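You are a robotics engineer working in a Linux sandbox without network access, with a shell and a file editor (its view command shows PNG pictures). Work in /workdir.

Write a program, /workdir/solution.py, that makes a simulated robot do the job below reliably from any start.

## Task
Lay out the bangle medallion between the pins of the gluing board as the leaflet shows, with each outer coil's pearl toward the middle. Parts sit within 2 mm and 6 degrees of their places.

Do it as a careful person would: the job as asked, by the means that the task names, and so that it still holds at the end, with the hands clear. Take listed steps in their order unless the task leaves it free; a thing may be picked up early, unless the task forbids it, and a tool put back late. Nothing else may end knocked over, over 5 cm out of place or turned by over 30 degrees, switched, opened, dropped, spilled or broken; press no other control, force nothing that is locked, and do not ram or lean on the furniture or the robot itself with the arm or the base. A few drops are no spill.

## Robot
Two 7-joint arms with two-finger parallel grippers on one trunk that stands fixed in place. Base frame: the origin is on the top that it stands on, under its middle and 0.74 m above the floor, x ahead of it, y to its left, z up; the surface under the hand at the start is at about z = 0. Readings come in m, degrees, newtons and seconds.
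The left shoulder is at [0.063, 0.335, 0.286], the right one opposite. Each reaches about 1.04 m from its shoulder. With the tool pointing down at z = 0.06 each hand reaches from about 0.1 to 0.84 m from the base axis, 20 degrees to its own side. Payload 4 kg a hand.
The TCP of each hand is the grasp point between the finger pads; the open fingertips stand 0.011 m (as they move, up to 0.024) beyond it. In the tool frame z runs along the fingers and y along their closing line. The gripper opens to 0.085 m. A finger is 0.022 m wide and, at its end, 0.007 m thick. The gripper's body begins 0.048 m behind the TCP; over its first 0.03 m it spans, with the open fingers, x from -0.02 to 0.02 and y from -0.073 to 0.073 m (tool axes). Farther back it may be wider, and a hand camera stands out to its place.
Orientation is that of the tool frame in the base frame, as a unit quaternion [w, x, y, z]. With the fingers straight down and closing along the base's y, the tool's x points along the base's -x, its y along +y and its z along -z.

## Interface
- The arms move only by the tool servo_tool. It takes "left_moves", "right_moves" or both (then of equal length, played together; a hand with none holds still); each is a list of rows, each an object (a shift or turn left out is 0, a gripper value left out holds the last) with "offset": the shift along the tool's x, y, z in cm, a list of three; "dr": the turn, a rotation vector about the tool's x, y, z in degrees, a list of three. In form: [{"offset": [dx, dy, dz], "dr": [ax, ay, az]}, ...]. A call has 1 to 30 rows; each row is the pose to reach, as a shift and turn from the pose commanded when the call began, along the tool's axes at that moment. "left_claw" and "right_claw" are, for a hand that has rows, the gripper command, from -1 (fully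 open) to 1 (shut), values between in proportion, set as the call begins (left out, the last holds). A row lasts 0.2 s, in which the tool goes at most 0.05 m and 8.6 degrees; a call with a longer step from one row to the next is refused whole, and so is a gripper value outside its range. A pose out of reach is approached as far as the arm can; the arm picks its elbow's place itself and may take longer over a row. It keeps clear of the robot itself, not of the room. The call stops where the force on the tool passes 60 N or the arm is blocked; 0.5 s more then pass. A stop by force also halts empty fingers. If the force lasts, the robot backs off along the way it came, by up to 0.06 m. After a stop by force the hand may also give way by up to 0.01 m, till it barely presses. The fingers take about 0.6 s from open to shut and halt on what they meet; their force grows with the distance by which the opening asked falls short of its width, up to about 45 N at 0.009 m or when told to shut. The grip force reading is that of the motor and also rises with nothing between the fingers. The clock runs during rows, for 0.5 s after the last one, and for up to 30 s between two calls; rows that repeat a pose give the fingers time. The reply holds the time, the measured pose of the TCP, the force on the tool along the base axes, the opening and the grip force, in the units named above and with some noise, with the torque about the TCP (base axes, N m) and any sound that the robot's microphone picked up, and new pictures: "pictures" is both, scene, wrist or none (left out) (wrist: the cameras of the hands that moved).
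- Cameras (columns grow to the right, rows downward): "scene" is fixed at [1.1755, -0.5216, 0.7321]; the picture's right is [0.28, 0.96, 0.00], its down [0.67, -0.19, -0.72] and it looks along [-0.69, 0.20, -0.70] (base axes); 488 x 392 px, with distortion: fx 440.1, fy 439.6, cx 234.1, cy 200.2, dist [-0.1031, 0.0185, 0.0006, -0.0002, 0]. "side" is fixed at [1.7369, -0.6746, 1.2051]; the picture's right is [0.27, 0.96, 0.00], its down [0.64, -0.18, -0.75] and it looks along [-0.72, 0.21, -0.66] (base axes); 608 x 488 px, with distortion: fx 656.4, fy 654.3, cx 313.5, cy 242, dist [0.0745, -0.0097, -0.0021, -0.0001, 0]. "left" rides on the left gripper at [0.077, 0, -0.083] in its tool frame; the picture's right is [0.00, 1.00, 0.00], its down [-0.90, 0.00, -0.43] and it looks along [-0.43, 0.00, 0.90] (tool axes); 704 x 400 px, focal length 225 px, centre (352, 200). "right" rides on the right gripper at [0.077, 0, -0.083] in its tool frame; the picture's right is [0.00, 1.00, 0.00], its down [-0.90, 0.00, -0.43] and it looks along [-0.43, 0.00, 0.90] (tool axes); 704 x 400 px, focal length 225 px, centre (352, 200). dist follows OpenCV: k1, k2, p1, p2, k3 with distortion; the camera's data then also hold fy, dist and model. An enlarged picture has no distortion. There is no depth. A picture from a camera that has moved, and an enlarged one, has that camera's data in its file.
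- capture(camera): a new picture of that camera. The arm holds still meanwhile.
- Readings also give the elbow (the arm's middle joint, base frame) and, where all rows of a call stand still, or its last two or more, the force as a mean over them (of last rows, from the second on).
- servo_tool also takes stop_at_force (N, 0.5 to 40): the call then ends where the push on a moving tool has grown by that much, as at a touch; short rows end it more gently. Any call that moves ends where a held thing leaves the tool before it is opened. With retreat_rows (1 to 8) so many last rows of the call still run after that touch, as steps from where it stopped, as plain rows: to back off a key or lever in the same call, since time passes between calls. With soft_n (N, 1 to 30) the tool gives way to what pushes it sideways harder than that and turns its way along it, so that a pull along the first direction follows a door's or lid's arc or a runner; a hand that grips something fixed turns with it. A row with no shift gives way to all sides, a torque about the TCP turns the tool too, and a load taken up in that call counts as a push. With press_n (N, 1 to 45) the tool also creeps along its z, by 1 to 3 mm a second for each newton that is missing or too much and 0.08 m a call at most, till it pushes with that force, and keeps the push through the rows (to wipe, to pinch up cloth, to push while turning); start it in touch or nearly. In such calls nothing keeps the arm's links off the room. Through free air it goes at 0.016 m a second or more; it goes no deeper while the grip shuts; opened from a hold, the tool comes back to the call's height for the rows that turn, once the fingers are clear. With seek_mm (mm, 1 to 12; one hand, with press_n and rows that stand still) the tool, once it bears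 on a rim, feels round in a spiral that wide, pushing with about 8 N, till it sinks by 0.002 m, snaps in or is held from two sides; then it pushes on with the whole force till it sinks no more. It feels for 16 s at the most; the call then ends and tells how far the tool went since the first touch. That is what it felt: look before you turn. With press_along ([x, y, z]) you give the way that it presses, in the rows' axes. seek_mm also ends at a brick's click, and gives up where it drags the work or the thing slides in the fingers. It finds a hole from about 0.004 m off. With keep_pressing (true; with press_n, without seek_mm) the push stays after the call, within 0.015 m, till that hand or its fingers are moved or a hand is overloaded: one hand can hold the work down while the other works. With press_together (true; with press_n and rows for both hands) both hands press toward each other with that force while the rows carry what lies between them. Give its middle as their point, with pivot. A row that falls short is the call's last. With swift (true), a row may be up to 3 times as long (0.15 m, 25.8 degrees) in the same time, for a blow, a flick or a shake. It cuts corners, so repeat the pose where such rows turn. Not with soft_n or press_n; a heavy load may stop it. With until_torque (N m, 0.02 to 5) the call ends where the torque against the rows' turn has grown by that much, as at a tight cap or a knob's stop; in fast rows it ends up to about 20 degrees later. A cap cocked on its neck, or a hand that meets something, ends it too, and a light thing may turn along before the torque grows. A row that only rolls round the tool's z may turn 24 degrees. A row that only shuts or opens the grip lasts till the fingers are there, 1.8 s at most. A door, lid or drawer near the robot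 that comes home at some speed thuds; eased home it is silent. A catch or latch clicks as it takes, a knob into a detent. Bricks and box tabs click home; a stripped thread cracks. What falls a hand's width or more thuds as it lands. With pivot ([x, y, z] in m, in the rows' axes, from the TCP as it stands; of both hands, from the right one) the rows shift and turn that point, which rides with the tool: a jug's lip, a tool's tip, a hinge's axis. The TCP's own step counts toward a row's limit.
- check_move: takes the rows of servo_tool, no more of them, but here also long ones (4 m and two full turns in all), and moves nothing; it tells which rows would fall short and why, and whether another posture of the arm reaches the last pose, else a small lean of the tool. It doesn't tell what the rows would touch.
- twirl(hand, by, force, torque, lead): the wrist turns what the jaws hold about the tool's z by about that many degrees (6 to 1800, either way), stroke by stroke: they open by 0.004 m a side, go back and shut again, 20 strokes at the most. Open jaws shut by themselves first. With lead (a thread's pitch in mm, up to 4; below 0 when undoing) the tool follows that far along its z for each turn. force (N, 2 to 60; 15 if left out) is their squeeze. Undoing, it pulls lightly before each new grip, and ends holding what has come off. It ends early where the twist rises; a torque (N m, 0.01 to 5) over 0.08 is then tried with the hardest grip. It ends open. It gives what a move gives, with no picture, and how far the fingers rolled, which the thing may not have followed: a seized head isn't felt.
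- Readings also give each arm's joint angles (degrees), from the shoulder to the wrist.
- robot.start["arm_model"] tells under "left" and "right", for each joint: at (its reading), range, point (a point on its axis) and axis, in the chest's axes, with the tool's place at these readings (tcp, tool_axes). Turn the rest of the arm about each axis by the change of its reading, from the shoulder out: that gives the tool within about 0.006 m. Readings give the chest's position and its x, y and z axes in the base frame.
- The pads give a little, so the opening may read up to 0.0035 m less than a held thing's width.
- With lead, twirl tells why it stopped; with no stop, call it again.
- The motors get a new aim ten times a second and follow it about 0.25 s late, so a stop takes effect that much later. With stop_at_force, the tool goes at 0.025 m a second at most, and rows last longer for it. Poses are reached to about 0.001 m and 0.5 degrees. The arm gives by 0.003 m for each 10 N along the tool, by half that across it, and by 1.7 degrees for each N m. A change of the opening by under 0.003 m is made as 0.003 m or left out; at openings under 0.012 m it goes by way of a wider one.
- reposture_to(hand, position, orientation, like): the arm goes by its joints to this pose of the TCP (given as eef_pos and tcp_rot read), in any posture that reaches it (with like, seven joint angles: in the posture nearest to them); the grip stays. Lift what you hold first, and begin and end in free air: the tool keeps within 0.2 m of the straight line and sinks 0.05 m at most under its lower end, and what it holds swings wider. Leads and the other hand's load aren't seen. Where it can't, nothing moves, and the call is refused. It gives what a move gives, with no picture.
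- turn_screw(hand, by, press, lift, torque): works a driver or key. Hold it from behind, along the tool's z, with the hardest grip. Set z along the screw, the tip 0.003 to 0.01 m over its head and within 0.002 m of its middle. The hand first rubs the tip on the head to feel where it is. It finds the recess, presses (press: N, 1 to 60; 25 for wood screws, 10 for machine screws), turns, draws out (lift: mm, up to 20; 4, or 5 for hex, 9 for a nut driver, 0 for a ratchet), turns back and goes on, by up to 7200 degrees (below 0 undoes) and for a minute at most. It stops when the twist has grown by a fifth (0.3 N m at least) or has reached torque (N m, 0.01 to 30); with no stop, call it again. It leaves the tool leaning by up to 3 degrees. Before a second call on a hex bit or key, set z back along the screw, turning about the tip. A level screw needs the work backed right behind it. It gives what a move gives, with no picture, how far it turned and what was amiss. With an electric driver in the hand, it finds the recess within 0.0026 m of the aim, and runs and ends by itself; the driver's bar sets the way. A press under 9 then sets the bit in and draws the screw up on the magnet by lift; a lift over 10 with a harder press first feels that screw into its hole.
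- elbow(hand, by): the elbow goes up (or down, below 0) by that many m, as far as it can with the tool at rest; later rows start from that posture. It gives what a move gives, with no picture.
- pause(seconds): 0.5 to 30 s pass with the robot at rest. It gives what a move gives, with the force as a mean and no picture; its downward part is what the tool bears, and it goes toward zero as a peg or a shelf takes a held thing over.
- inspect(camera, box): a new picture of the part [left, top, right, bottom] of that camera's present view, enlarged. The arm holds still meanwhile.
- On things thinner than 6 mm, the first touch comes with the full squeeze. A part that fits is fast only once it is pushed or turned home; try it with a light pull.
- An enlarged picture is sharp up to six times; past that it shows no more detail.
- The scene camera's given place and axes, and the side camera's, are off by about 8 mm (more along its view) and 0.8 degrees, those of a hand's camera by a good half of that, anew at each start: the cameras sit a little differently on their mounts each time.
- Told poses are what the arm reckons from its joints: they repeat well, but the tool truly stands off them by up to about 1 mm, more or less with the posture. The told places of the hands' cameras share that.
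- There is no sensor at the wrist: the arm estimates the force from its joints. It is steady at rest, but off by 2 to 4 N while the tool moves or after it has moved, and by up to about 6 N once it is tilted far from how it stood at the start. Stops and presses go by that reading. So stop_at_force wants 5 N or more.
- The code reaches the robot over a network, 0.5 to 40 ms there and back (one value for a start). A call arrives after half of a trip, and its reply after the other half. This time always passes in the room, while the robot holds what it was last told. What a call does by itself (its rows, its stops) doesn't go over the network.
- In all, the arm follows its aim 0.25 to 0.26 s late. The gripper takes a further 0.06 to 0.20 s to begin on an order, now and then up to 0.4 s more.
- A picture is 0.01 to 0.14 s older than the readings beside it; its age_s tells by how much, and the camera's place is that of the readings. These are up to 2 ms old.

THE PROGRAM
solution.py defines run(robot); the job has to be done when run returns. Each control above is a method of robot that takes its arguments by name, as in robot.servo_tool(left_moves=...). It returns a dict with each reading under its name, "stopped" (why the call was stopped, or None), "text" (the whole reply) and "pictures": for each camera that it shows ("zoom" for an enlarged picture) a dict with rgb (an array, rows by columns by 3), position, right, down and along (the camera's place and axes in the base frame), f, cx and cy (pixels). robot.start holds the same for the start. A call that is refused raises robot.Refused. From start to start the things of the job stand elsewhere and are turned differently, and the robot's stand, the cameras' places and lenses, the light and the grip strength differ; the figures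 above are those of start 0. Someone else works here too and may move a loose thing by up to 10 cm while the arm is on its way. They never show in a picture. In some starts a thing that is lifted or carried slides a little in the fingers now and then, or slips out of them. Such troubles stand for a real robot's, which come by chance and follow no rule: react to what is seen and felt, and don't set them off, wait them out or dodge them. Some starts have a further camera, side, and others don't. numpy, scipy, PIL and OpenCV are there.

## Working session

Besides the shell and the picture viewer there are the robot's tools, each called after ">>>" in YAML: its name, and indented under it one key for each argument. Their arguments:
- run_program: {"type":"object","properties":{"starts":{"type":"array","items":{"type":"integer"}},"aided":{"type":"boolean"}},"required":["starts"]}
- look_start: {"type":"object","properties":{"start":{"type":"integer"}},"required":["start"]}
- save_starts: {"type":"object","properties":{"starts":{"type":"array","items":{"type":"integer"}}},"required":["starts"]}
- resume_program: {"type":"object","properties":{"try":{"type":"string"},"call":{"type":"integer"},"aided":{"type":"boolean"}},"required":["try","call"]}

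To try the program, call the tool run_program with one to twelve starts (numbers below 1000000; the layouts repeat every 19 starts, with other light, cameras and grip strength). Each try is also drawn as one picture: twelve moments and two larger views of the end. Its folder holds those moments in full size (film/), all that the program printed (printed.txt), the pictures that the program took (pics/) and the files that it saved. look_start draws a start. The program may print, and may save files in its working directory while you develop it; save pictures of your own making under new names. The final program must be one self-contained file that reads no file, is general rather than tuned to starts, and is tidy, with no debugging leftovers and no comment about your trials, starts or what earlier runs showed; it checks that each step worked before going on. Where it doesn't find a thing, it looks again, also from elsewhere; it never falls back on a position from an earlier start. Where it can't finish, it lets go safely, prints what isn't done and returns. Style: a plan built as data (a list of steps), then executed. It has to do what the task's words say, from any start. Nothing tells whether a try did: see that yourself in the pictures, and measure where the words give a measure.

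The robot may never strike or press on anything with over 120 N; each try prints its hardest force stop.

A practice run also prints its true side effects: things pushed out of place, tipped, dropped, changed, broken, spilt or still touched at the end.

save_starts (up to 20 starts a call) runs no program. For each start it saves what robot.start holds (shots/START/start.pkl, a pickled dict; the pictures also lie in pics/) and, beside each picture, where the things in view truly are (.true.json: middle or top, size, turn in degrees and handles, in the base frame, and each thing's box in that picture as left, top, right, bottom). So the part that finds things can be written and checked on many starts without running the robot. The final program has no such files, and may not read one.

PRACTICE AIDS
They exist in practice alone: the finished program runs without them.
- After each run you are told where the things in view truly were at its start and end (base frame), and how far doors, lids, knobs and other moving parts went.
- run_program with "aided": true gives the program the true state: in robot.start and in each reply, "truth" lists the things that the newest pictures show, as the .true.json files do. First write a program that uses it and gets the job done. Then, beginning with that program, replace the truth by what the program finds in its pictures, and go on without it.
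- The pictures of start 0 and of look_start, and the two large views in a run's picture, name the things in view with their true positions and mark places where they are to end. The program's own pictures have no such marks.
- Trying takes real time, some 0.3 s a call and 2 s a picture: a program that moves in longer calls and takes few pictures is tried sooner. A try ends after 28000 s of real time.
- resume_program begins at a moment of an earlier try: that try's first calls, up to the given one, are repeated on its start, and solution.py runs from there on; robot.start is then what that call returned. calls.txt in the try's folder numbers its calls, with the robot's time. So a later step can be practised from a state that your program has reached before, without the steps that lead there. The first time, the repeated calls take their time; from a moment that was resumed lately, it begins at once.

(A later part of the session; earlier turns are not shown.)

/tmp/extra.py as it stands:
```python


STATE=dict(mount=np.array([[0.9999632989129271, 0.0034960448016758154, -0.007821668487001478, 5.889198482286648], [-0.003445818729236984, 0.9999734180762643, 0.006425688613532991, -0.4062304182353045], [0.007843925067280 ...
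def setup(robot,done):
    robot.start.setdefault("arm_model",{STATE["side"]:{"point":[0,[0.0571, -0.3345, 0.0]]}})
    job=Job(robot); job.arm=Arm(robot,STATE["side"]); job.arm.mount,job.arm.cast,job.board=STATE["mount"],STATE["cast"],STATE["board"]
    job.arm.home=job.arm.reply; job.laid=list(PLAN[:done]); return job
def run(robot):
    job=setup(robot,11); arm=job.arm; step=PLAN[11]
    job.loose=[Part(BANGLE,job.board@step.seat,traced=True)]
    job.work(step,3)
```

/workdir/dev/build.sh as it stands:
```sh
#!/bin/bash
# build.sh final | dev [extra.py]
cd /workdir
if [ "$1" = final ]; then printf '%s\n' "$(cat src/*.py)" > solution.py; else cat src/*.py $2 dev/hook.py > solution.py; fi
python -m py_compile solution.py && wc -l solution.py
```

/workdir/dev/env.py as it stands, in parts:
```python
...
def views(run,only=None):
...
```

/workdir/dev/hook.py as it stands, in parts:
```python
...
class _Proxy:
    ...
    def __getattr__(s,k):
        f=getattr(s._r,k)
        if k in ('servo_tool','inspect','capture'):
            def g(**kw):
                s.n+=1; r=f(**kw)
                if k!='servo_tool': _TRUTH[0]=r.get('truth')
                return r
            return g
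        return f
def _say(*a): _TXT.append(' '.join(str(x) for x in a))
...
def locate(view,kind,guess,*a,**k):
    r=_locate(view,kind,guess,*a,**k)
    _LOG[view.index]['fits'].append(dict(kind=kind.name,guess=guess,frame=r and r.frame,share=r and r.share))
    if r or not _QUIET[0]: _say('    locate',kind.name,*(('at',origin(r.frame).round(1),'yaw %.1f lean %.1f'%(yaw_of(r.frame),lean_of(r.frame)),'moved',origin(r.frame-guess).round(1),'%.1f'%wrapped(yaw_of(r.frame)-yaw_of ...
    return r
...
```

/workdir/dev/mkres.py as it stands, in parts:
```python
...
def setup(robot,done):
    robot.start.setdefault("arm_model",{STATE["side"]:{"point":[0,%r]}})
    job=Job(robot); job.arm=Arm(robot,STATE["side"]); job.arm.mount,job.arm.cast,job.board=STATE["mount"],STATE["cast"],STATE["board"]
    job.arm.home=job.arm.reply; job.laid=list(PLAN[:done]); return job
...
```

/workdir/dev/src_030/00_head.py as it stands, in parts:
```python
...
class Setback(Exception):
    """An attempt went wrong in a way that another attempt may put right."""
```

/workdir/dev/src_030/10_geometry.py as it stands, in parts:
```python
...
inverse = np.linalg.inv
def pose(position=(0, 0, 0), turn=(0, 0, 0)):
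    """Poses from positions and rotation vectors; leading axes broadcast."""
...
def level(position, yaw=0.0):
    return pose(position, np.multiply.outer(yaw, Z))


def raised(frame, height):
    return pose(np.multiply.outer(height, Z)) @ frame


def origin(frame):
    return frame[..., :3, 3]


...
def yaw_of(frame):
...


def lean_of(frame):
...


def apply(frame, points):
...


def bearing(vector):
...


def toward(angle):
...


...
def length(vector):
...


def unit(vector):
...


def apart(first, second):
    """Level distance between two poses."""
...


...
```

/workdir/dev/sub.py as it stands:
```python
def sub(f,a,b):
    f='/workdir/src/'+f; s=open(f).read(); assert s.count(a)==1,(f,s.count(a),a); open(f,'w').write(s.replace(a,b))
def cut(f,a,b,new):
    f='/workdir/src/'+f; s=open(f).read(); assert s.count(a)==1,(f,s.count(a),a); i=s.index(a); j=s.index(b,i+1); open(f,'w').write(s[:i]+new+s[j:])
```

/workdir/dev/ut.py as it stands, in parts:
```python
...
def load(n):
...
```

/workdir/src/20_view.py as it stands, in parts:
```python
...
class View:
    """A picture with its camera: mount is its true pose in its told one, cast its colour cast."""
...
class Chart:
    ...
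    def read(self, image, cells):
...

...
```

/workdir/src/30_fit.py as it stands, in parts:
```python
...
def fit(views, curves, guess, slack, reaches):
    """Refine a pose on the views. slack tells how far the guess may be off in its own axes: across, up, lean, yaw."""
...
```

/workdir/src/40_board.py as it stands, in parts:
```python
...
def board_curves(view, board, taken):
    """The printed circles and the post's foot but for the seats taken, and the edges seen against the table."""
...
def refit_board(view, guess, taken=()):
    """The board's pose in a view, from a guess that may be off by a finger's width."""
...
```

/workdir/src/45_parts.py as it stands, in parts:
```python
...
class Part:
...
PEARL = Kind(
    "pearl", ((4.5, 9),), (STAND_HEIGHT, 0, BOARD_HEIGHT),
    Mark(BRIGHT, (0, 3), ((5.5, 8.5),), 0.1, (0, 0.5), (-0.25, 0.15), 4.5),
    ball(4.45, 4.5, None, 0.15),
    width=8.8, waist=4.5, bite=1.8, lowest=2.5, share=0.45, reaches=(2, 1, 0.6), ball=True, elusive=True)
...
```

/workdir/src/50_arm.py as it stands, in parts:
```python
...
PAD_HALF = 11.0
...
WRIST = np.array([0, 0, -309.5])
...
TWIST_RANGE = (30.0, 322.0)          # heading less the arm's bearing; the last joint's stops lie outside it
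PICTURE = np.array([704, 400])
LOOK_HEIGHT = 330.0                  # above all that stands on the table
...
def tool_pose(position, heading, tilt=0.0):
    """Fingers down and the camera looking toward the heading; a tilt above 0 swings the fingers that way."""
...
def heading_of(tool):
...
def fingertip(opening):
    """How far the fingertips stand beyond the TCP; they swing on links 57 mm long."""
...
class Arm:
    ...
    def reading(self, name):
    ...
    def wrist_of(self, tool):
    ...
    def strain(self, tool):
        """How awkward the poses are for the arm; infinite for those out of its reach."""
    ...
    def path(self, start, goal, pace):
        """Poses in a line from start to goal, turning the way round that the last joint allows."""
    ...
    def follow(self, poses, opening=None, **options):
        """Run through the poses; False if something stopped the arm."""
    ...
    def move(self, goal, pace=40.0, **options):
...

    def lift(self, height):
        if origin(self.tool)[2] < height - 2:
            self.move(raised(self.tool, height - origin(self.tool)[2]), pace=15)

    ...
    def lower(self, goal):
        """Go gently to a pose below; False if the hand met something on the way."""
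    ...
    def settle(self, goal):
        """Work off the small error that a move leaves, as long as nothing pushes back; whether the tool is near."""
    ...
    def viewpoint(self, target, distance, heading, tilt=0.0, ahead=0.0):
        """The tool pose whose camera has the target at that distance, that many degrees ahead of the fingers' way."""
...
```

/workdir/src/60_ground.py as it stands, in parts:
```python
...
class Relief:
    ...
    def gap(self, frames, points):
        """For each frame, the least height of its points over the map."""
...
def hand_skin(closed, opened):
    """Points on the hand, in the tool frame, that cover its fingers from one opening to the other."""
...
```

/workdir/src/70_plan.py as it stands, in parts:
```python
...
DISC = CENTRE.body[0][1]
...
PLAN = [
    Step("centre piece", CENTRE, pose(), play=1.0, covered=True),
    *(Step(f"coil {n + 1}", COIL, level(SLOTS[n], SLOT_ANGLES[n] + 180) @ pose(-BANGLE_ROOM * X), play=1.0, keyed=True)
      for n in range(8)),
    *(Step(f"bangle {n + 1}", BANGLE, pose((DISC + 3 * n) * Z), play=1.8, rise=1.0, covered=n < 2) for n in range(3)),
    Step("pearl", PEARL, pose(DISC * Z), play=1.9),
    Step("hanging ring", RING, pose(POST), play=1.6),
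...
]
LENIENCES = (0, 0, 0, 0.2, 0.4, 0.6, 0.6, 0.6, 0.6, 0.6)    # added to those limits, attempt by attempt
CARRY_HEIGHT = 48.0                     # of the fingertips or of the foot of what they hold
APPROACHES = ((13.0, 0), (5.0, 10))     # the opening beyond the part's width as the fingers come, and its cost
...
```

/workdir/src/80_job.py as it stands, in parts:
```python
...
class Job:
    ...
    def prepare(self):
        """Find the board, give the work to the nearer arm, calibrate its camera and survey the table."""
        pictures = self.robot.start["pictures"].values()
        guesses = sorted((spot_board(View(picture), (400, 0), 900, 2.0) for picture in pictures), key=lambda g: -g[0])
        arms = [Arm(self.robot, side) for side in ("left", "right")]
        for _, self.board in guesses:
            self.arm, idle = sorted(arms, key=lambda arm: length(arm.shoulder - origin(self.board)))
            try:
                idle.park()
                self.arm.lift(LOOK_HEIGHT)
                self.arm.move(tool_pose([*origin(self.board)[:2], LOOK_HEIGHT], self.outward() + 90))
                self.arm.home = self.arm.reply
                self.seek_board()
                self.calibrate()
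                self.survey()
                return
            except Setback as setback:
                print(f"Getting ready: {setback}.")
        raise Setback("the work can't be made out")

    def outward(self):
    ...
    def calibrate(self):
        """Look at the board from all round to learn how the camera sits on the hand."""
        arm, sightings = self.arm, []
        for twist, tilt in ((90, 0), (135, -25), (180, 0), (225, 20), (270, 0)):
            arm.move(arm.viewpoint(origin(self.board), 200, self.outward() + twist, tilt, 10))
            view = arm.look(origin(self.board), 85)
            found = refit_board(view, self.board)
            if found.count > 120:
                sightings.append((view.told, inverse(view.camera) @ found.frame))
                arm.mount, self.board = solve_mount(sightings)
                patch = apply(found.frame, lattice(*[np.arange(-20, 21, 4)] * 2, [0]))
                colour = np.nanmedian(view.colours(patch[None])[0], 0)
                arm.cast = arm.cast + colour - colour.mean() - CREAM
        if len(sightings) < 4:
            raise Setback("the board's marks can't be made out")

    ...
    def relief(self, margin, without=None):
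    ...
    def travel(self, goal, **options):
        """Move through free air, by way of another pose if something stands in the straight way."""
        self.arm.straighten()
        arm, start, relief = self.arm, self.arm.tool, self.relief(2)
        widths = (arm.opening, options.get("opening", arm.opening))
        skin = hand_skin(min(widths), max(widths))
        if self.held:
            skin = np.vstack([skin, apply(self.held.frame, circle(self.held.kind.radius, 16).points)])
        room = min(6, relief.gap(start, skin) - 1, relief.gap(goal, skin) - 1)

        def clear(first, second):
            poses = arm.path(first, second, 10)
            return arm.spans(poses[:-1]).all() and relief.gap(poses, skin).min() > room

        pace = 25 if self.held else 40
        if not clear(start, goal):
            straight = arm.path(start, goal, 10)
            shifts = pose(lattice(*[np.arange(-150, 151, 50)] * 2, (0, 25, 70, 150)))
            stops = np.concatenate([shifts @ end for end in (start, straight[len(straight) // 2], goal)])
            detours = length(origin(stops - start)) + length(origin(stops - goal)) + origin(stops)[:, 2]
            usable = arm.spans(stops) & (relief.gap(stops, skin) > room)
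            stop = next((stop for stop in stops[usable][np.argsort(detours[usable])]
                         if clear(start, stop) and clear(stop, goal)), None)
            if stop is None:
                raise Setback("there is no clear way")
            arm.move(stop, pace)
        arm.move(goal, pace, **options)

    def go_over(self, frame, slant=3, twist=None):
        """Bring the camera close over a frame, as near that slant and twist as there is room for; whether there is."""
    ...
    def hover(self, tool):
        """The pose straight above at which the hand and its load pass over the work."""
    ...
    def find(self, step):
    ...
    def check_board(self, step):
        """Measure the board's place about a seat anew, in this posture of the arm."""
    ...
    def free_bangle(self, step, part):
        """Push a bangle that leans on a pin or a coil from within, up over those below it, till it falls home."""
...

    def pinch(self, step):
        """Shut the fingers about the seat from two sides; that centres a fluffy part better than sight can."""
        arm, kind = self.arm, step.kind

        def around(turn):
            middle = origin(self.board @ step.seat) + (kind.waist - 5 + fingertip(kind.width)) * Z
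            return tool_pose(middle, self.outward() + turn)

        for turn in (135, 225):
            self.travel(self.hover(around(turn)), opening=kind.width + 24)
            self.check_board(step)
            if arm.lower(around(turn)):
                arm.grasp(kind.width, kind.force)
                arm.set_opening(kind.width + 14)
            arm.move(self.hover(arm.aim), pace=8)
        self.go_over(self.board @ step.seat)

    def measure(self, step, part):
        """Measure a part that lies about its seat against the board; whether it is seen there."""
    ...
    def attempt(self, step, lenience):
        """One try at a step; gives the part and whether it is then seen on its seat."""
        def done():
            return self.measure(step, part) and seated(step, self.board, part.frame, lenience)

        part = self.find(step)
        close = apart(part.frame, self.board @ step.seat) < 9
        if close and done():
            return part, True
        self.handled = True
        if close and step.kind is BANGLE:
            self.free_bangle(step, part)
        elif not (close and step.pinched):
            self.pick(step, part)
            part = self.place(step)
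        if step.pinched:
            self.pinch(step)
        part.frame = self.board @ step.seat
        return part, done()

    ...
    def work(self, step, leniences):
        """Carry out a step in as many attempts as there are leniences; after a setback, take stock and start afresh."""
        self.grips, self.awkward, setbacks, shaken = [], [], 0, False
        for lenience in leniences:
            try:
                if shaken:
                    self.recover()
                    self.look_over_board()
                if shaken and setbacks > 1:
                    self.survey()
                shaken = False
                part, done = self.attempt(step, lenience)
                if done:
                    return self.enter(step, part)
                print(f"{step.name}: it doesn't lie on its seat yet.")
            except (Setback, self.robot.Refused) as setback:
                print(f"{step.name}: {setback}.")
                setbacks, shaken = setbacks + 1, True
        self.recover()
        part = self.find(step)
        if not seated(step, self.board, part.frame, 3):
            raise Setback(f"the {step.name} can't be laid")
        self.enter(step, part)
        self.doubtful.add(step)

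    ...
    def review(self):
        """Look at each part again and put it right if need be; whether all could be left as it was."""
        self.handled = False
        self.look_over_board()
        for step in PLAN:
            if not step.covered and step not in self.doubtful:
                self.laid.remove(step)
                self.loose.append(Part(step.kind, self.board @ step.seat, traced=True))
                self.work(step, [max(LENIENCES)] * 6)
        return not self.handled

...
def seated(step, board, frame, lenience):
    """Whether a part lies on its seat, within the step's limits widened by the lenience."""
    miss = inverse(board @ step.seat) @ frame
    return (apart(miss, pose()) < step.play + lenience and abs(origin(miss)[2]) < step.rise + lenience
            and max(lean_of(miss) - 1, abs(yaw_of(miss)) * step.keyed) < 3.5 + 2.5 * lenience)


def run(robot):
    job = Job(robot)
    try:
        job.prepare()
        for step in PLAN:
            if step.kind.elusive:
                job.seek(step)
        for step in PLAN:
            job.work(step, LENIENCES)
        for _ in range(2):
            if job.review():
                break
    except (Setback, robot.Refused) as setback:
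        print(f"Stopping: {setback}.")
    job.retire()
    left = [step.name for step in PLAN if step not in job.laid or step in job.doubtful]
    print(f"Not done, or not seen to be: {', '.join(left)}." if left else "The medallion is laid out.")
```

```bash
cd /workdir/dev; cat > final_check.py <<'E'
# measures the parts against the board in the review pictures of a run (no calibration needed)
from env import *
def pic(f):
    j=json.load(open(f[:-4]+'.json')); return View(dict(j,rgb=cv2.imread(f)[...,::-1]))
def files(run): return {int(f.split('/')[-1].split('_')[0]):f for f in glob.glob(f'/workdir/runs/{run}/pics/*.png')}
def rel(run,nb,npart,step,board):
    F=files(run); vb,vp=pic(F[nb]),pic(F[npart]); taken=[s.seat for s in PLAN]
    b=refit_board(vb,board,taken); b=fit([vb],board_curves(vb,b.frame,taken),b.frame,(3,3,1,1),(1.5,1,0.7))
    p=locate(vp,step.kind,b.frame@step.seat,6)
    m=inverse(b.frame@step.seat)@p.frame
    return origin(m).round(1),round(yaw_of(m),1),round(lean_of(m),1),round(b.share,2),b.count
if __name__=='__main__':
    B=level([497,-451,18],-135)
    print(rel('031_start61',539,540,PLAN[7],B),rel('031_start61',539,538,PLAN[7],B))
    F=files('031_start63'); print(sorted(F)[-14:])
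E
python final_check.py
```

```text
(array([-0.9,  1.6,  1.9]), np.float64(0.3), np.float64(0.0), 0.91, 99) (array([-0.9,  1.6,  1.8]), np.float64(0.0), np.float64(0.0), 0.91, 99)
[488, 490, 491, 493, 494, 496, 497, 498, 500, 501, 503, 505, 506, 507]
```

```bash
cd /workdir/dev; cat mkres.py; cat x3.py; grep -n 'view' ../runs/030_start39/trace.txt | tail -3
```

```text
# mkres.py run view_index driver.py : solution.py = src + driver (with STATE) + hook
import sys,pickle,numpy as np,subprocess
run,idx,drv=sys.argv[1],int(sys.argv[2]),sys.argv[3]
E=pickle.load(open(f'/workdir/runs/{run}/views.pkl','rb')); e=E[idx]
s=int(run.split('start')[1]); st=pickle.load(open(f'/workdir/shots/{s%19}/start.pkl','rb'))
txt='''

STATE=dict(mount=np.array(%r),cast=np.array(%r),board=np.array(%r),side=%r)
def setup(robot,done):
    robot.start.setdefault("arm_model",{STATE["side"]:{"point":[0,%r]}})
    job=Job(robot); job.arm=Arm(robot,STATE["side"]); job.arm.mount,job.arm.cast,job.board=STATE["mount"],STATE["cast"],STATE["board"]
    job.arm.home=job.arm.reply; job.laid=list(PLAN[:done]); return job
'''%(e['mount'].tolist(),e['cast'].tolist(),e['board'].tolist(),e['side'],list(st['arm_model'][e['side']]['point'][1]))
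open('/tmp/extra.py','w').write(txt+open(drv).read())
subprocess.run(['/workdir/dev/build.sh','dev','/tmp/extra.py'])
def run(robot):
    job=setup(robot,11); arm=job.arm; step=PLAN[11]
    job.loose=[Part(BANGLE,job.board@step.seat,traced=True)]
    job.work(step,3)
577:  view 202 look_down_at c575 t596 p[ 544.3 -323.6   99.3] h100 tw99 lean0 wr502 q [-15  40 -25  94  21  50 -98] F [ 0.  -0.5 -0.6] op 85.3/0
580:  view 203 check_board c576 t596 p[ 543.9 -323.9   99.2] h100 tw99 lean0 wr502 q [-15  40 -25  94  21  50 -98] F [ 0.  -0.5 -0.6] op 85.3/0
582:  view 204 measure c577 t596 p[ 543.8 -324.    99.2] h100 tw99 lean0 wr502 q [-15  40 -25  94  21  50 -98] F [ 0.  -0.5 -0.6] op 85.3/0
```

```bash
cd /workdir/dev; cat > e.py <<'E'
from sub import *
sub('80_job.py','''    def pinch(self, step):''','''    def roll_pearl(self, step, part):
        """Roll a pearl to the middle of its coil, under the edge of one tilted fingertip."""
        arm, miss = self.arm, origin(inverse(self.board @ step.seat) @ part.frame) * [1, 1, 0]
        edge = np.array([-PAD_HALF, ROLL_OPENING / 2 + 3.5, fingertip(ROLL_OPENING)])

        def strokes():
            way = apply(self.board @ step.seat, ROLL_HEIGHT * Z + np.outer(np.linspace(1.5, -0.5, 5), miss))
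            return tool_pose(way, bearing(way[0] - way[-1]) + np.array([[0], [180]]), -35) @ pose(-edge)

        starts = strokes()[:, 0]
        room = self.relief(2).gap(raised(starts, 8), hand_skin(ROLL_OPENING, ROLL_OPENING))
        cost = np.where(room > 0, arm.strain(starts), np.inf)
        if np.isinf(cost.min()):
            raise Setback("the fingers can't get at it")
        self.travel(self.hover(starts[cost.argmin()]), opening=ROLL_OPENING)
        self.check_board(step)
        stroke = strokes()[cost.argmin()]
        arm.settle(raised(stroke[0], 6))
        if arm.lower(stroke[0]):
            arm.follow(stroke[1:])
        arm.move(raised(arm.aim, 4), pace=1)
        arm.move(self.hover(arm.aim), pace=8)
        self.go_over(self.board @ step.seat)

    def pinch(self, step):''')
sub('80_job.py','''            self.free_bangle(step, part)
''','''            self.free_bangle(step, part)
        elif close and step.kind is PEARL:
            self.roll_pearl(step, part)
''')
sub('80_job.py','''    """Whether a part lies on its seat, within the step's limits widened by the lenience."""
    miss = inverse(board @ step.seat) @ frame
    return (apart(miss, pose()) < step.play + lenience and abs(origin(miss)[2]) < step.rise + lenience
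            and max(lean_of(miss) - 1, abs(yaw_of(miss)) * step.keyed) < 3.5 + 2.5 * lenience)
''','''    """Whether a part lies on its seat: within the step's own limits at lenience 0, within the task's at 1."""
    miss = inverse(board @ step.seat) @ frame
    misses = (apart(miss, pose()), abs(origin(miss)[2]), lean_of(miss), abs(yaw_of(miss)) * step.keyed)
    limits = np.array([step.play, step.rise, 4.5, 3.5])
    return bool((misses < limits + lenience * (TOLERANCES - limits)).all())
''')
sub('70_plan.py','''LENIENCES = (0, 0, 0, 0.2, 0.4, 0.6, 0.6, 0.6, 0.6, 0.6)    # added to those limits, attempt by attempt
''','''TOLERANCES = np.array([2.0, 2.0, 6.0, 6.0])     # the task's: sideways, upward, lean and turn
LAYING = (0, 0, 0, 0.2, 0.4, 0.6, 0.6, 0.8, 1, 1)   # the lenience of each attempt at a step
MENDING = (1.3, 1, 1, 1, 1)             # the same in the review, which only touches what is plainly amiss
ROLL_OPENING = 15.0                     # puts the idle finger between the centre coil and the bangles
ROLL_HEIGHT = 7.5                       # over the pearl's foot, so that the finger bears on it lightly
''')
sub('70_plan.py','PEARL, pose(DISC * Z), play=1.9','PEARL, pose(DISC * Z), play=1.4')
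sub('80_job.py','self.work(step, [max(LENIENCES)] * 6)','self.work(step, MENDING)')
sub('80_job.py','job.work(step, LENIENCES)','job.work(step, LAYING)')
sub('80_job.py','if not seated(step, self.board, part.frame, 3):','if apart(part.frame, self.board @ step.seat) > 9:')
E
python e.py; cat > x4.py <<'E'
def run(robot):
    job=setup(robot,15); arm=job.arm; step=PLAN[12]; job.laid.remove(step)
    def see():
        job.loose=[Part(PEARL,job.board@step.seat,traced=True)]
        part=job.find(step); job.measure(step,part); seated(step,job.board,part.frame,0)
        m=origin(inverse(job.board@step.seat)@part.frame); print(m.round(1),end=' '); return part,m
    for way in (20,110,200,290,65):
        part,m=see()
        fake=replace(step,seat=step.seat@pose(3.5*toward(way)))
        job.roll_pearl(fake,part)
        print('->',(3.5*toward(way)).round(1),end=' ')
        for _ in range(3):
            part,m=see()
            if length(m[:2])<1.2: break
            job.roll_pearl(step,part)
        print()
E
python mkres.py 030_start39 204 x4.py
```

```text
1630 solution.py
```

>>> resume_program:
  try: "030_start39"
  call: 577
  aided: true

```text
start 39: the program ran to its end; ended at 604 s after 6 calls; force stops 0; side effects: none; picture: runs/032_start39/film.png
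truly, at the start (base frame, m): pink centre piece middle [0.471, -0.198, 0.006], turned -44.0 degrees; pearl coil middle [0.626, -0.338, 0.005], turned -53.0 degrees; pearl coil middle [0.658, -0.469, 0.005], turned 154.0 degrees; pearl coil middle [0.626, -0.521, 0.005], turned -130.0 degrees; pearl coil middle [0.735, -0.457, 0.005], turned -51.0 degrees; pearl coil middle [0.564, -0.565, 0.005], turned 78.0 degrees; pearl coil middle [0.624, -0.606, 0.005], turned -108.0 degrees; pearl coil middle [0.518, -0.627, 0.005], turned 147.0 degrees; pearl coil middle [0.682, -0.566, 0.005], turned 64.0 degrees; thin bangle middle [0.347, -0.234, 0.018], turned 138.0 degrees; thin bangle middle [0.281, -0.306, 0.018], turned 138.0 degrees; thin bangle middle [0.215, -0.379, 0.018], turned 138.0 degrees; hanging ring middle [0.387, -0.317, 0.004], turned 105.0 degrees; tight pompom middle [0.304, -0.405, 0.017], turned -93.0 degrees; gluing board middle [0.497, -0.451, 0.016], turned 135.0 degrees; medallion leaflet middle [0.223, -0.666, 0.133], turned 137.0 degrees
truly, at the end (base frame, m): pink centre piece middle [0.497, -0.45, 0.024], turned -75.0 degrees; pearl coil middle [0.545, -0.45, 0.023], turned -1.0 degrees; pearl coil middle [0.531, -0.486, 0.023], turned -45.0 degrees; pearl coil middle [0.497, -0.5, 0.023], turned -89.0 degrees; pearl coil middle [0.531, -0.416, 0.024], turned 45.0 degrees; pearl coil middle [0.462, -0.486, 0.023], turned -135.0 degrees; pearl coil middle [0.496, -0.401, 0.023], turned 89.0 degrees; pearl coil middle [0.462, -0.415, 0.023], turned 135.0 degrees; pearl coil middle [0.447, -0.45, 0.023], turned 179.0 degrees; thin bangle middle [0.496, -0.452, 0.024], turned 96.0 degrees; thin bangle middle [0.497, -0.452, 0.021],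 turned 107.0 degrees; thin bangle middle [0.497, -0.451, 0.027], turned 145.0 degrees; loose pearl middle [0.496, -0.45, 0.024], turned 122.0 degrees; hanging ring middle [0.434, -0.514, 0.022], turned 75.0 degrees; tight pompom middle [0.557, -0.39, 0.035], turned -78.0 degrees; gluing board middle [0.497, -0.451, 0.016], turned 135.0 degrees
[-0.5 -0.8 -0. ] olution.py", line 1333, in roll_pearl
    self.travel(self.hover(starts[cost.argmin()]), opening=ROLL_OPENING)
    ~~~~~~~~~~~^^^^^^^^^^^^^^^^^^^^^^^^^^^^^^^^^^^^^^^^^^^^^^^^^^^^^^^^^
  File "solution.py", line 1089, in travel
    arm.move(goal, pace, **options)
    ~~~~~~~~^^^^^^^^^^^^^^^^^^^^^^^
  File "solution.py", line 678, in move
    raise Setback(f"the arm stopped short ({self.reply['stopped'] or 'out of reach'})")
<run_path>.Setback: the arm stopped short (stopped in row 10 (right hand): the arm was blocked (upper arm on something outside); the commanded pose is now the measured one)

real 4 s, 3 pictures
```

```bash
cd /workdir; cat runs/032_start39/trace.txt | cut -c1-260 | head -20; ls runs/032_start39/film
```

```text
  view 0 look_down_at c2 t598 p[ 483.4 -384.6  100.3] h100 tw106 lean0 wr445 q [-25  34 -26 106  20  44 -91] F [ 1.8  1.8 -0.6] op 85.3/0
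    locate pearl at [ 494.5 -451.4   18.7] yaw -135.4 lean 0.0 moved [-0.6 -0.2  0. ] 0.0 share 1.00/72 TRUTH d[-1.5 -1.4] z-0 tilt 1
    made out [ 494.51 -451.41   18.69    0.      0.   -135.41] cpu 0.6
  view 1 check_board c3 t598 p[ 483.8 -384.7  100.5] h100 tw107 lean0 wr445 q [-25  34 -26 106  20  44 -91] F [ 1.8  1.8 -0.6] op 85.3/0
    board [ 495.21 -451.45   17.53] -135.42 share 0.80/90
  view 2 measure c4 t598 p[ 483.8 -384.7  100.5] h100 tw107 lean0 wr445 q [-25  34 -26 106  20  44 -91] F [ 1.8  1.8 -0.6] op 85.3/0
    locate pearl at [ 495.  -450.5   18.7] yaw -135.4 lean 0.0 moved [0.5 0.9 0. ] 0.0 share 1.00/72 TRUTH d[-1.  -0.5] z-0 tilt 1
  seated pearl True [-0.5 -0.8 -0. ] lean 0.0 
    STOPPED stopped in row 10 (right hand): the arm was blocked (upper arm on something outside); the commanded pose is now the measured one p[ 485.3 -438.3   83.1] h-132 tw261 lean28 wr390 goal p[ 483.6 -450.1   74.4] h-107 tw290 lean35 wr469 q [-75.  59. -69
Traceback (most recent call last):
  File "solution.py", line 1627, in run
    try: _run(_Proxy(robot))
         ~~~~^^^^^^^^^^^^^^^
  File "solution.py", line 1525, in run
    job.roll_pearl(fake,part)
    ~~~~~~~~~~~~~~^^^^^^^^^^^
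  File "solution.py", line 1333, in roll_pearl
    self.travel(self.hover(starts[cost.argmin()]), opening=ROLL_OPENING)
    ~~~~~~~~~~~^^^^^^^^^^^^^^^^^^^^^^^^^^^^^^^^^^^^^^^^^^^^^^^^^^^^^^^^^
  File "solution.py", line 1089, in travel
00_0s.png
01_22s.png
02_57s.png
03_81s.png
04_106s.png
05_145s.png
06_197s.png
07_245s.png
08_303s.png
09_377s.png
10_493s.png
11_604s.png
```

View /workdir/runs/032_start39/film.png

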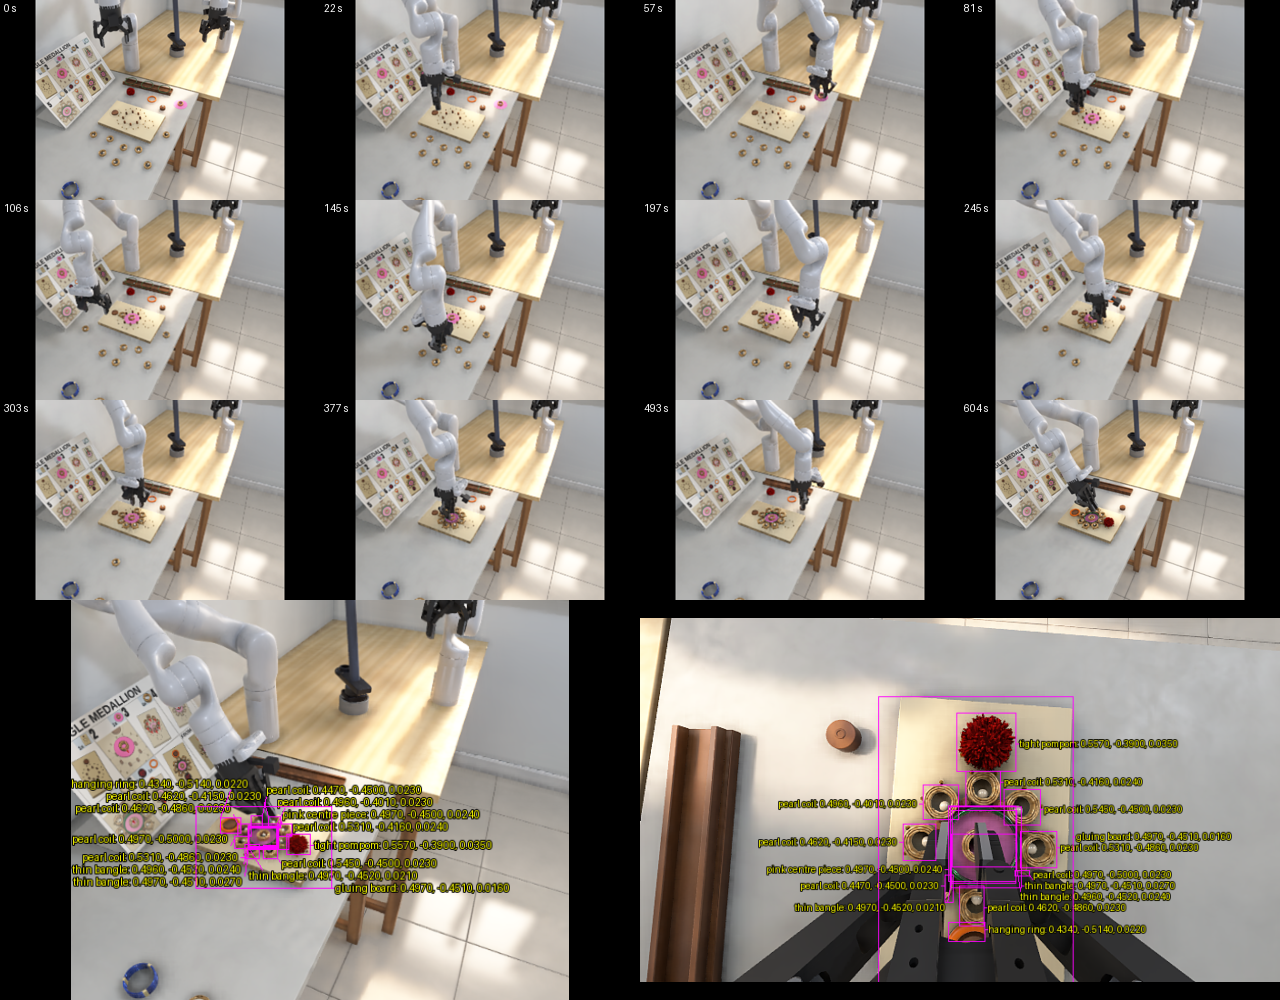

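```bash
cd /workdir; grep STOPPED runs/032_start39/trace.txt | cut -c240-400; python - <<'E'
import cv2,glob,numpy as np
a=cv2.imread('/workdir/runs/032_start39/film/11_604s.png'); print(a.shape, glob.glob('/workdir/runs/032_start39/pics/*'))
fs=sorted(glob.glob('/workdir/runs/030_start39/pics/000_s*.png'))
ims=[cv2.resize(x,(int(x.shape[1]*600/x.shape[0]),600),interpolation=cv2.INTER_CUBIC) for x in [a]+[cv2.imread(f) for f in fs[-1:]]]
cv2.imwrite('/workdir/dev/a.png',np.hstack(ims))
E
```

```text
r469 q [-75.  59. -69. 116.  52.  33.  31.] F [ 0.   0.5 -0.2]
(400, 640, 3) ['/workdir/runs/032_start39/pics/624_zoom.json', '/workdir/runs/032_start39/pics/626_zoom.png', '/workdir/runs/032_start39/pics/627_zoom.png', '/workdir/runs/032_start39/pics/628_zoom.png', '/workdir/runs/032_start39/pics/624_zoom.png', '/workdir/runs/032_start39/pics/626_zoom.json', '/workdir/runs/032_start39/pics/627_zoom.json', '/workdir/runs/032_start39/pics/628_zoom.json']
```

View /workdir/dev/a.png

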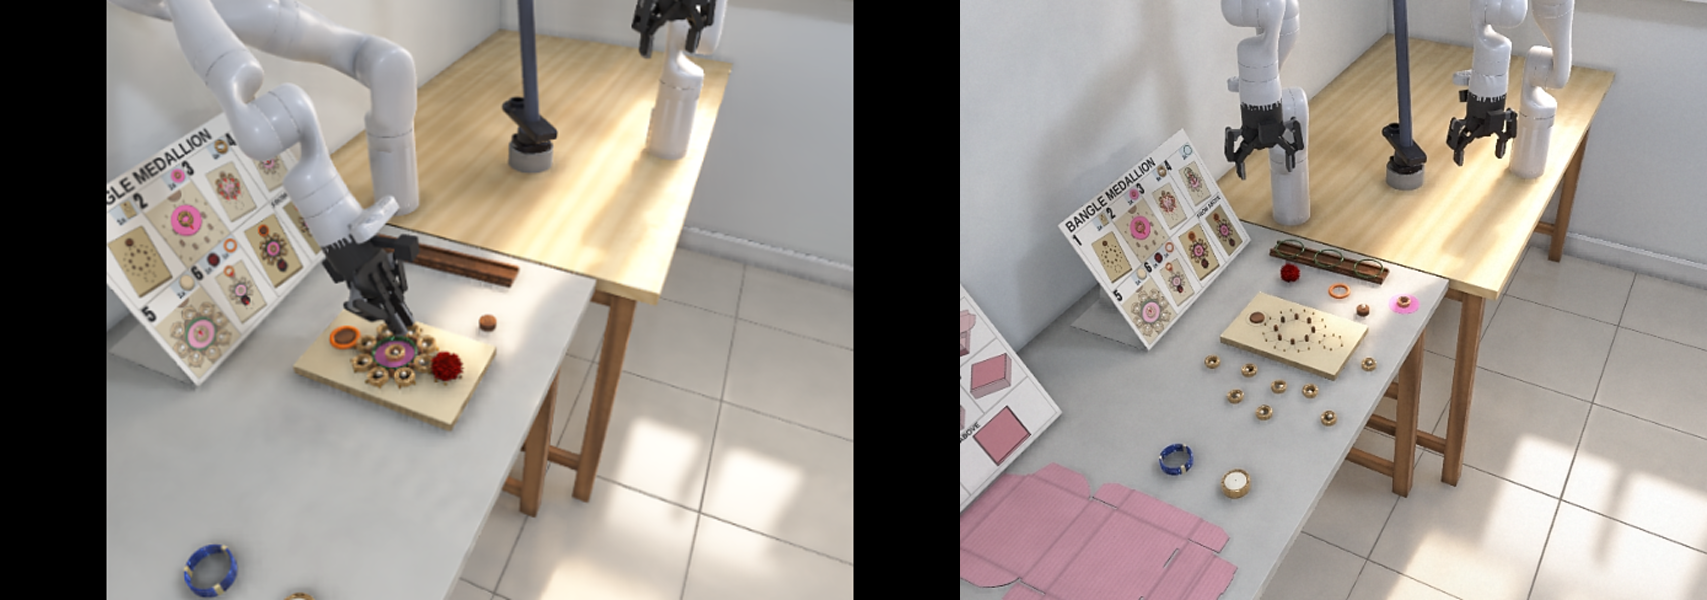

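```bash
cd /workdir/dev; cat > t67.py <<'E'
from env import *
for d in sorted(glob.glob('/workdir/runs/0[23]*')):
    try: M=pickle.load(open(d+'/moves.pkl','rb')); E=pickle.load(open(d+'/views.pkl','rb'))
    except Exception: continue
    if len(M)<100: continue
    sg=-1 if E[0]['side']=='right' else 1
    q=np.array([m[5] for m in M[3:]]); r=np.radians(q)
    el=np.array([63,335*sg,286])+420.8*np.column_stack([np.sin(r[:,1])*np.cos(r[:,0]),np.sin(r[:,1])*np.sin(r[:,0]),np.cos(r[:,1])])
    n=np.array([.707,-.707*sg,0]); w=el@n+423; k=w.argmin(); m=M[3+k]
    print(d.split('/')[-1],'min %.0f'%w.min(),'5%% %.0f'%np.percentile(w,5),q[k].round().astype(int),m[4],origin(m[2]).round(),'h%.0f lean%.0f'%(heading_of(m[2]),lean_of(m[2])),'q3 range',q[:,2].min().round(),q[:,2].max().round())
E
python t67.py
```

```text
020_start11 min 157 5% 201 [-59  46 -54 111  39  44  57] let_go [ 449. -448.   75.] h-109 lean10 q3 range -57.0 32.0
020_start12 min 126 5% 156 [-64  49 -43  94  40  54   2] travel [ 442. -640.   72.] h-185 lean0 q3 range -66.0 26.0
020_start13 min 176 5% 210 [-56  43 -45 109  42  46   0] travel [ 433. -514.   73.] h-167 lean0 q3 range -65.0 39.0
020_start15 min 119 5% 154 [-64  54 -66 111  51  52  47] let_go [ 449. -448.   74.] h-108 lean10 q3 range -74.0 20.0
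020_start16 min 172 5% 228 [-55  50 -35  83  31  57  43] travel [ 498. -650.   81.] h-150 lean0 q3 range -44.0 38.0
020_start2 min 81 5% 152 [-69  63 -60  75  54  72  57] travel [ 486. -714.   83.] h-130 lean0 q3 range -72.0 21.0
020_start24 min 171 5% 241 [ 68  22  53 139 -33  32  12] travel [291. 216.  98.] h-180 lean0 q3 range -24.0 71.0
020_start27 min 234 5% 293 [ 44  18  39 136 -16  40  18] travel [270. 280. 108.] h-190 lean10 q3 range -33.0 62.0
020_start36 min 101 5% 152 [-65  66 -58  79  57  66  85] settle [ 506. -673.   30.] h-95 lean0 q3 range -64.0 26.0
020_start37 min 236 5% 289 [ 41  11  39 137   3  52  26] travel [217. 350. 150.] h-210 lean20 q3 range -27.0 60.0
020_start4 min 88 5% 127 [-70  53 -72 112  58  64  33] travel [ 412. -510.  101.] h-120 lean0 q3 range -80.0 18.0
020_start7 min 126 5% 159 [-64  50 -47  93  42  56  22] travel [ 457. -624.   82.] h-160 lean0 q3 range -69.0 22.0
021_start0 min 98 5% 155 [-66  60 -74 110  58  59  41] travel [ 450. -447.   78.] h-108 lean10 q3 range -159.0 33.0
021_start17 min 99 5% 172 [-72  43 -41 109  34  29  18] travel [ 438. -623.   74.] h-175 lean15 q3 range -54.0 44.0
021_start20 min 164 5% 218 [-58  46 -30  88  27  53  49] travel [ 457. -660.   82.] h-150 lean0 q3 range -45.0 44.0
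021_start22 min 159 5% 200 [-59  46 -53 111  38  44  60] travel [ 449. -447.   78.] h-107 lean10 q3 range -53.0 33.0
021_start3 min 115 5% 149 [-65  54 -66 111  50  52  49] travel [ 448. -447.   78.] h-107 lean11 q3 range -81.0 7.0
021_start5 min 195 5% 244 [ 55  29  46 130 -38  35  30] travel [353. 218.  83.] h-190 lean0 q3 range -15.0 72.0
021_start6 min 111 5% 153 [-64  59 -68 101  52  60  53] travel [ 483. -483.   78.] h-107 lean10 q3 range -71.0 4.0
021_start9 min 95 5% 166 [-70  50 -49  94  44  57  26] travel [ 427. -650.   81.] h-160 lean0 q3 range -69.0 20.0
025_start22 min 334 5% 337 [-14  29 -41 136  42  28  -7] pick [ 317. -247.   72.] h-125 lean0 q3 range -43.0 -24.0
026_start22 min 334 5% 336 [-15  29 -42 136  42  28  -7] travel [ 318. -247.   72.] h-125 lean0 q3 range -43.0 -23.0
029_start0 min 69 5% 140 [ -99   28 -104  124   24   85  -18] travel [ 181. -418.  243.] h-180 lean20 q3 range -146.0 19.0
029_start22 min 162 5% 207 [-58  46 -52 110  36  44  61] travel [ 450. -447.   78.] h-107 lean10 q3 range -52.0 33.0
029_start41 min 147 5% 206 [-61  48 -57 111  41  46  57] travel [ 448. -447.   79.] h-107 lean10 q3 range -57.0 33.0
029_start43 min 191 5% 284 [ 54  36  40 112 -34  44 -54] travel [427. 144.  83.] h-120 lean0 q3 range -34.0 57.0
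029_start46 min 212 5% 309 [ 50  30  37 123 -31  36 -51] travel [386. 194.  82.] h-120 lean0 q3 range -35.0 56.0
029_start48 min 79 5% 143 [-72  53 -75 116  60  64 -22] travel [ 395. -497.   99.] h-170 lean0 q3 range -82.0 23.0
029_start52 min 29 5% 69 [ 82 -37  83 135  27  71 -49] survey [ 186. -398.  178.] h-210 lean20 q3 range -81.0 148.0
029_start56 min 199 5% 275 [ 52  36  45 116 -38  43 -44] travel [425. 189.  82.] h-120 lean0 q3 range -27.0 64.0
030_start39 min 79 5% 158 [-79  40 -68 135  59  45  47] travel [ 293. -470.   82.] h-100 lean0 q3 range -78.0 26.0
030_start40 min 105 5% 173 [-66  57 -48  77  43  65  53] travel [ 478. -709.   80.] h-140 lean0 q3 range -63.0 33.0
030_start42 min 96 5% 108 [-67  58 -58  87  48  61  45] pick [ 495. -625.   78.] h-135 lean5 q3 range -74.0 20.0
030_start44 min 130 5% 215 [-66  43 -46 100  38  53  54] travel [ 425. -602.  100.] h-130 lean0 q3 range -48.0 43.0
030_start45 min 81 5% 173 [-71  55 -51  85  46  62  50] travel [ 443. -698.   82.] h-140 lean0 q3 range -92.0 26.0
030_start47 min 69 5% 147 [-74  53 -56  95  50  60  21] travel [ 422. -652.   81.] h-160 lean0 q3 range -80.0 8.0
030_start49 min 154 5% 199 [-60  47 -54 111  39  44  58] travel [ 449. -447.   77.] h-108 lean10 q3 range -54.0 32.0
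030_start50 min 119 5% 148 [-65  50 -45  94  41  55   6] travel [ 443. -642.   72.] h-180 lean0 q3 range -68.0 22.0
030_start51 min 127 5% 230 [-64  50 -57 110  37  44  62] let_go [ 450. -449.   75.] h-109 lean15 q3 range -57.0 45.0
030_start52 min 57 5% 154 [-75  57 -54 103  55  48  26] grasp [ 423. -622.   29.] h-150 lean5 q3 range -74.0 20.0
030_start53 min 101 5% 139 [-75  38 -64 135  56  42  50] travel [ 296. -464.   81.] h-100 lean0 q3 range -67.0 28.0
030_start54 min 115 5% 149 [-64  57 -58  85  57  74  36] travel [ 455. -668.   92.] h-140 lean10 q3 range -97.0 7.0
```

```bash
cd /workdir/dev; python - <<'E'
import pickle
st=pickle.load(open('/workdir/shots/1/start.pkl','rb')); print(st['arm_model']['right']['range'], st['arm_model']['right']['at'])
E
grep -h -B1 -A3 STOPPED ../runs/029_start52/trace.txt | cut -c1-330 | head -20
cat > t68.py <<'E'
from env import *
import sys
for run in ('030_start52',):
    d='/workdir/runs/'+run
    M=pickle.load(open(d+'/moves.pkl','rb')); sg=-1; sh=np.array([63,335*sg,286]); last=None; out=[]
    for m in M[3:]:
        r=np.radians(m[5]); el=420.8*np.array([np.sin(r[1])*np.cos(r[0]),np.sin(r[1])*np.sin(r[0]),np.cos(r[1])])
        w=origin(m[2]@pose(WRIST))-sh; side=np.cross(unit(w*[1,1,0]),el)[2]; tw=(heading_of(m[2])-bearing(w))%360
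        if last is None or abs(side-last[0])>25: out.append('%s tw%.0f l%.0f s%.0f'%(m[4][:4],tw,lean_of(m[2]),side)); last=(side,tw)
    print(' | '.join(out))
E
python t68.py
```

```text
[[-175.0, 175.0], [-126.0, 126.0], [-175.0, 175.0], [2.0, 145.0], [-175.0, 175.0], [-117.0, 117.0], [-175.0, 175.0]] [-19.94, 23.27, 27.98, 76.05, -10.73, 83.26, -132.7]
    picked op 28.9/20 [ 6.4 -0.2 29.3]
    STOPPED stopped in row 10 (right hand): the held thing left the tool; the commanded pose is now the measured one p[ 458.1 -430.9   77.1] h137 tw151 lean0 wr422 goal p[ 456.8 -413.1   77.2] h138 tw149 lean0 wr417 q [-37.  37. -34. 111.  32.  41. -58.] F [-1.8 -0.8  0. ]
!! place the arm stopped short (stopped in row 10 (right hand): the held thing left the tool; the commanded pose is now the measured one)
  recovered
  view 91 look_down_at c306 t303 p[ 444.4 -408.4   98.2] h140 tw150 lean0 wr412 q [-37  34 -36 113  29  43 -57] F [ 0.  -1.1 -1.4] op 85.0/0
trav tw89 l0 s12 | cali tw108 l25 s46 | cali tw180 l0 s-93 | cali tw276 l0 s-170 | trav tw279 l0 s-135 | trav tw81 l0 s-47 | trav tw100 l0 s-89 | trav tw252 l0 s-188 | trav tw245 l1 s-159 | trav tw297 l0 s-210 | trav tw269 l0 s-137 | trav tw127 l5 s-76 | trav tw163 l5 s-123 | pick tw159 l5 s-98 | trav tw202 l5 s-163 | trav tw197 l0 s-129 | trav tw176 l0 s-81 | trav tw245 l0 s-190 | trav tw179 l0 s-119 | trav tw252 l5 s-188 | trav tw292 l5 s-228 | trav tw264 l0 s-177 | trav tw166 l0 s-116 | trav tw153 l10 s-79 | trav tw132 l10 s-106 | trav tw202 l10 s-178 | trav tw265 l0 s-213 | trav tw95 l0 s-80 | trav tw264 l0 s-213 | trav tw180 l0 s-152 | trav tw121 l0 s-101 | trav tw264 l0 s-216 | trav tw228 l1 s-188 | trav tw265 l0 s-213 | trav tw95 l0 s-81 | trav tw150 l10 s-35 | trav tw203 l25 s-189 | trav tw200 l25 s-146 | trav tw265 l0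 s-219 | trav tw96 l0 s-90 | trav tw127 l0 s-121 | trav tw216 l0 s-186 | trav tw264 l0 s-222 | trav tw95 l0 s-91 | trav tw180 l0 s-153
```

```bash
cd /workdir/dev; cat > e.py <<'E'
from sub import *
sub('50_arm.py','''    def lift(self, height):''','''    def sweep(self, goal, pace=40.0, **options):
        """Move through free air in stages. A turn of the hand swings the elbow out toward the walls: raise it again."""
        poses = self.path(self.aim, goal, pace)
        for stage in np.array_split(poses, len(poses) // 13 + 1):
            self.move(stage[-1], pace, **options)
            elbow = 1000 * self.reading("elbow") - self.shoulder
            if abs(elbow @ toward(bearing(self.wrist_of(self.tool)) + 90)) > ELBOW_ROOM:
                self.reply = self.robot.elbow(hand=self.side, by=0.15)

    def lift(self, height):''')
sub('50_arm.py','''PICTURE =''','''ELBOW_ROOM = 90.0                    # how far the elbow may stand beside the arm's upright plane
PICTURE =''')
sub('80_job.py','''            arm.move(stop, pace)
        arm.move(goal, pace, **options)''','''            arm.sweep(stop, pace)
        arm.sweep(goal, pace, **options)''')
sub('80_job.py','self.arm.move(tool_pose([*origin(self.board)[:2], LOOK_HEIGHT]','self.arm.sweep(tool_pose([*origin(self.board)[:2], LOOK_HEIGHT]')
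sub('80_job.py','arm.move(arm.viewpoint(origin(self.board), 200','arm.sweep(arm.viewpoint(origin(self.board), 200')
cut('80_job.py','    def roll_pearl(','    def pinch(','''    def roll_pearl(self, step, part):
        """Roll a pearl to the middle of its coil, under the edge of one tilted fingertip."""
        arm, miss = self.arm, origin(inverse(self.board @ step.seat) @ part.frame) * [1, 1, 0]
        way = ROLL_HEIGHT * Z + np.outer(np.linspace(1, -1, 5), miss * min(1, 3.5 / length(miss)))
        edge = np.array([-PAD_HALF, ROLL_OPENING / 2 + 3.5, fingertip(ROLL_OPENING)])

        def stroke():
            return tool_pose(apply(self.board @ step.seat, way), self.outward() + 180, -32) @ pose(-edge)

        self.travel(self.hover(stroke()[0]), opening=ROLL_OPENING)
        self.check_board(step)
        arm.move(raised(stroke()[0], 7), pace=10)
        arm.settle(raised(stroke()[0], 7))
        if arm.lower(stroke()[0]):
            arm.follow(stroke()[1:])
        arm.move(raised(arm.aim, 4), pace=1)
        arm.move(self.hover(arm.aim), pace=8)
        self.go_over(self.board @ step.seat)

''')
E
python e.py; python - <<'E'
s=open('hook.py').read()
s=s.replace("""        if k in ('servo_tool','inspect','capture'):""","""        if k=='elbow':
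            def g(**kw):
                a=_J[0].arm; t0,e0,T0=a.reply['time'],a.reading('elbow'),a.tool; s.n+=1; r=f(**kw); sd=kw['hand']
                _say('    elbow',(1000*e0).round(),'->',(1000*np.array(r[sd+'_elbow'])).round(),'dt %.1f'%(r['time']-t0),'tool moved',(1000*np.array(r[sd+'_eef_pos'])-origin(T0)).round(1),r['stopped'],'q',np.round(r[sd+'_joint angles'])); return r
            return g
        if k in ('servo_tool','inspect','capture'):""")
open('hook.py','w').write(s)
E
python mkres.py 030_start39 204 x4.py
```

```text
1640 solution.py
```

>>> resume_program:
  try: "030_start39"
  call: 577
  aided: true

```text
start 39: the program ran to its end; ended at 894 s after 231 calls; force stops 0; side effects: none; picture: runs/033_start39/film.png
truly, at the start (base frame, m): pink centre piece middle [0.471, -0.198, 0.006], turned -44.0 degrees; pearl coil middle [0.626, -0.338, 0.005], turned -53.0 degrees; pearl coil middle [0.658, -0.469, 0.005], turned 154.0 degrees; pearl coil middle [0.626, -0.521, 0.005], turned -130.0 degrees; pearl coil middle [0.735, -0.457, 0.005], turned -51.0 degrees; pearl coil middle [0.564, -0.565, 0.005], turned 78.0 degrees; pearl coil middle [0.624, -0.606, 0.005], turned -108.0 degrees; pearl coil middle [0.518, -0.627, 0.005], turned 147.0 degrees; pearl coil middle [0.682, -0.566, 0.005], turned 64.0 degrees; thin bangle middle [0.347, -0.234, 0.018], turned 138.0 degrees; thin bangle middle [0.281, -0.306, 0.018], turned 138.0 degrees; thin bangle middle [0.215, -0.379, 0.018], turned 138.0 degrees; hanging ring middle [0.387, -0.317, 0.004], turned 105.0 degrees; tight pompom middle [0.304, -0.405, 0.017], turned -93.0 degrees; gluing board middle [0.497, -0.451, 0.016], turned 135.0 degrees; medallion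 leaflet middle [0.223, -0.666, 0.133], turned 137.0 degrees
truly, at the end (base frame, m): pink centre piece middle [0.496, -0.452, 0.024], turned -77.0 degrees; pearl coil middle [0.546, -0.45, 0.023], turned -2.0 degrees; pearl coil middle [0.531, -0.486, 0.023], turned -46.0 degrees; pearl coil middle [0.497, -0.5, 0.023], turned -90.0 degrees; pearl coil middle [0.531, -0.416, 0.023], turned 44.0 degrees; pearl coil middle [0.461, -0.486, 0.023], turned -135.0 degrees; pearl coil middle [0.496, -0.401, 0.023], turned 89.0 degrees; pearl coil middle [0.462, -0.416, 0.023], turned 135.0 degrees; pearl coil middle [0.447, -0.451, 0.023], turned 179.0 degrees; thin bangle middle [0.496, -0.452, 0.024], turned 93.0 degrees; thin bangle middle [0.497, -0.452, 0.021], turned 104.0 degrees; thin bangle middle [0.497, -0.452, 0.027], turned 142.0 degrees; loose pearl middle [0.496, -0.451, 0.024], turned 92.0 degrees; hanging ring middle [0.434, -0.514, 0.022], turned 75.0 degrees; tight pompom middle [0.557, -0.39, 0.035], turned -78.0 degrees; gluing board middle [0.497, -0.451, 0.016], turned 135.0 degrees
[-0.5 -0.8  0.3] -> [3.3 1.2 0. ] [-2.  -0.5  0.8] [ 0.4 -0.1  0.4] 
[ 0.4 -0.1  0.3] -> [-1.2  3.3  0. ] [-1.3  3.2  0.4] [ 0.2 -0.2  0.3] 
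[ 0.2 -0.2  0.3] -> [-3.3 -1.2  0. ] [-3.6 -2.3  0.4] [-0.1 -0.7  0.3] 
[-0.2 -0.8  0.1] -> [ 1.2 -3.3  0. ] [ 2.  -4.3 -0.1] [ 1.4 -2.7  0.2] [ 0.8 -0.7  0.1] 
[ 0.8 -0.8 -0.1] -> [1.5 3.2 0. ] [2.3 3.2 0.2] [0.5 0.2 0.3] 
real 138 s, 59 pictures
```

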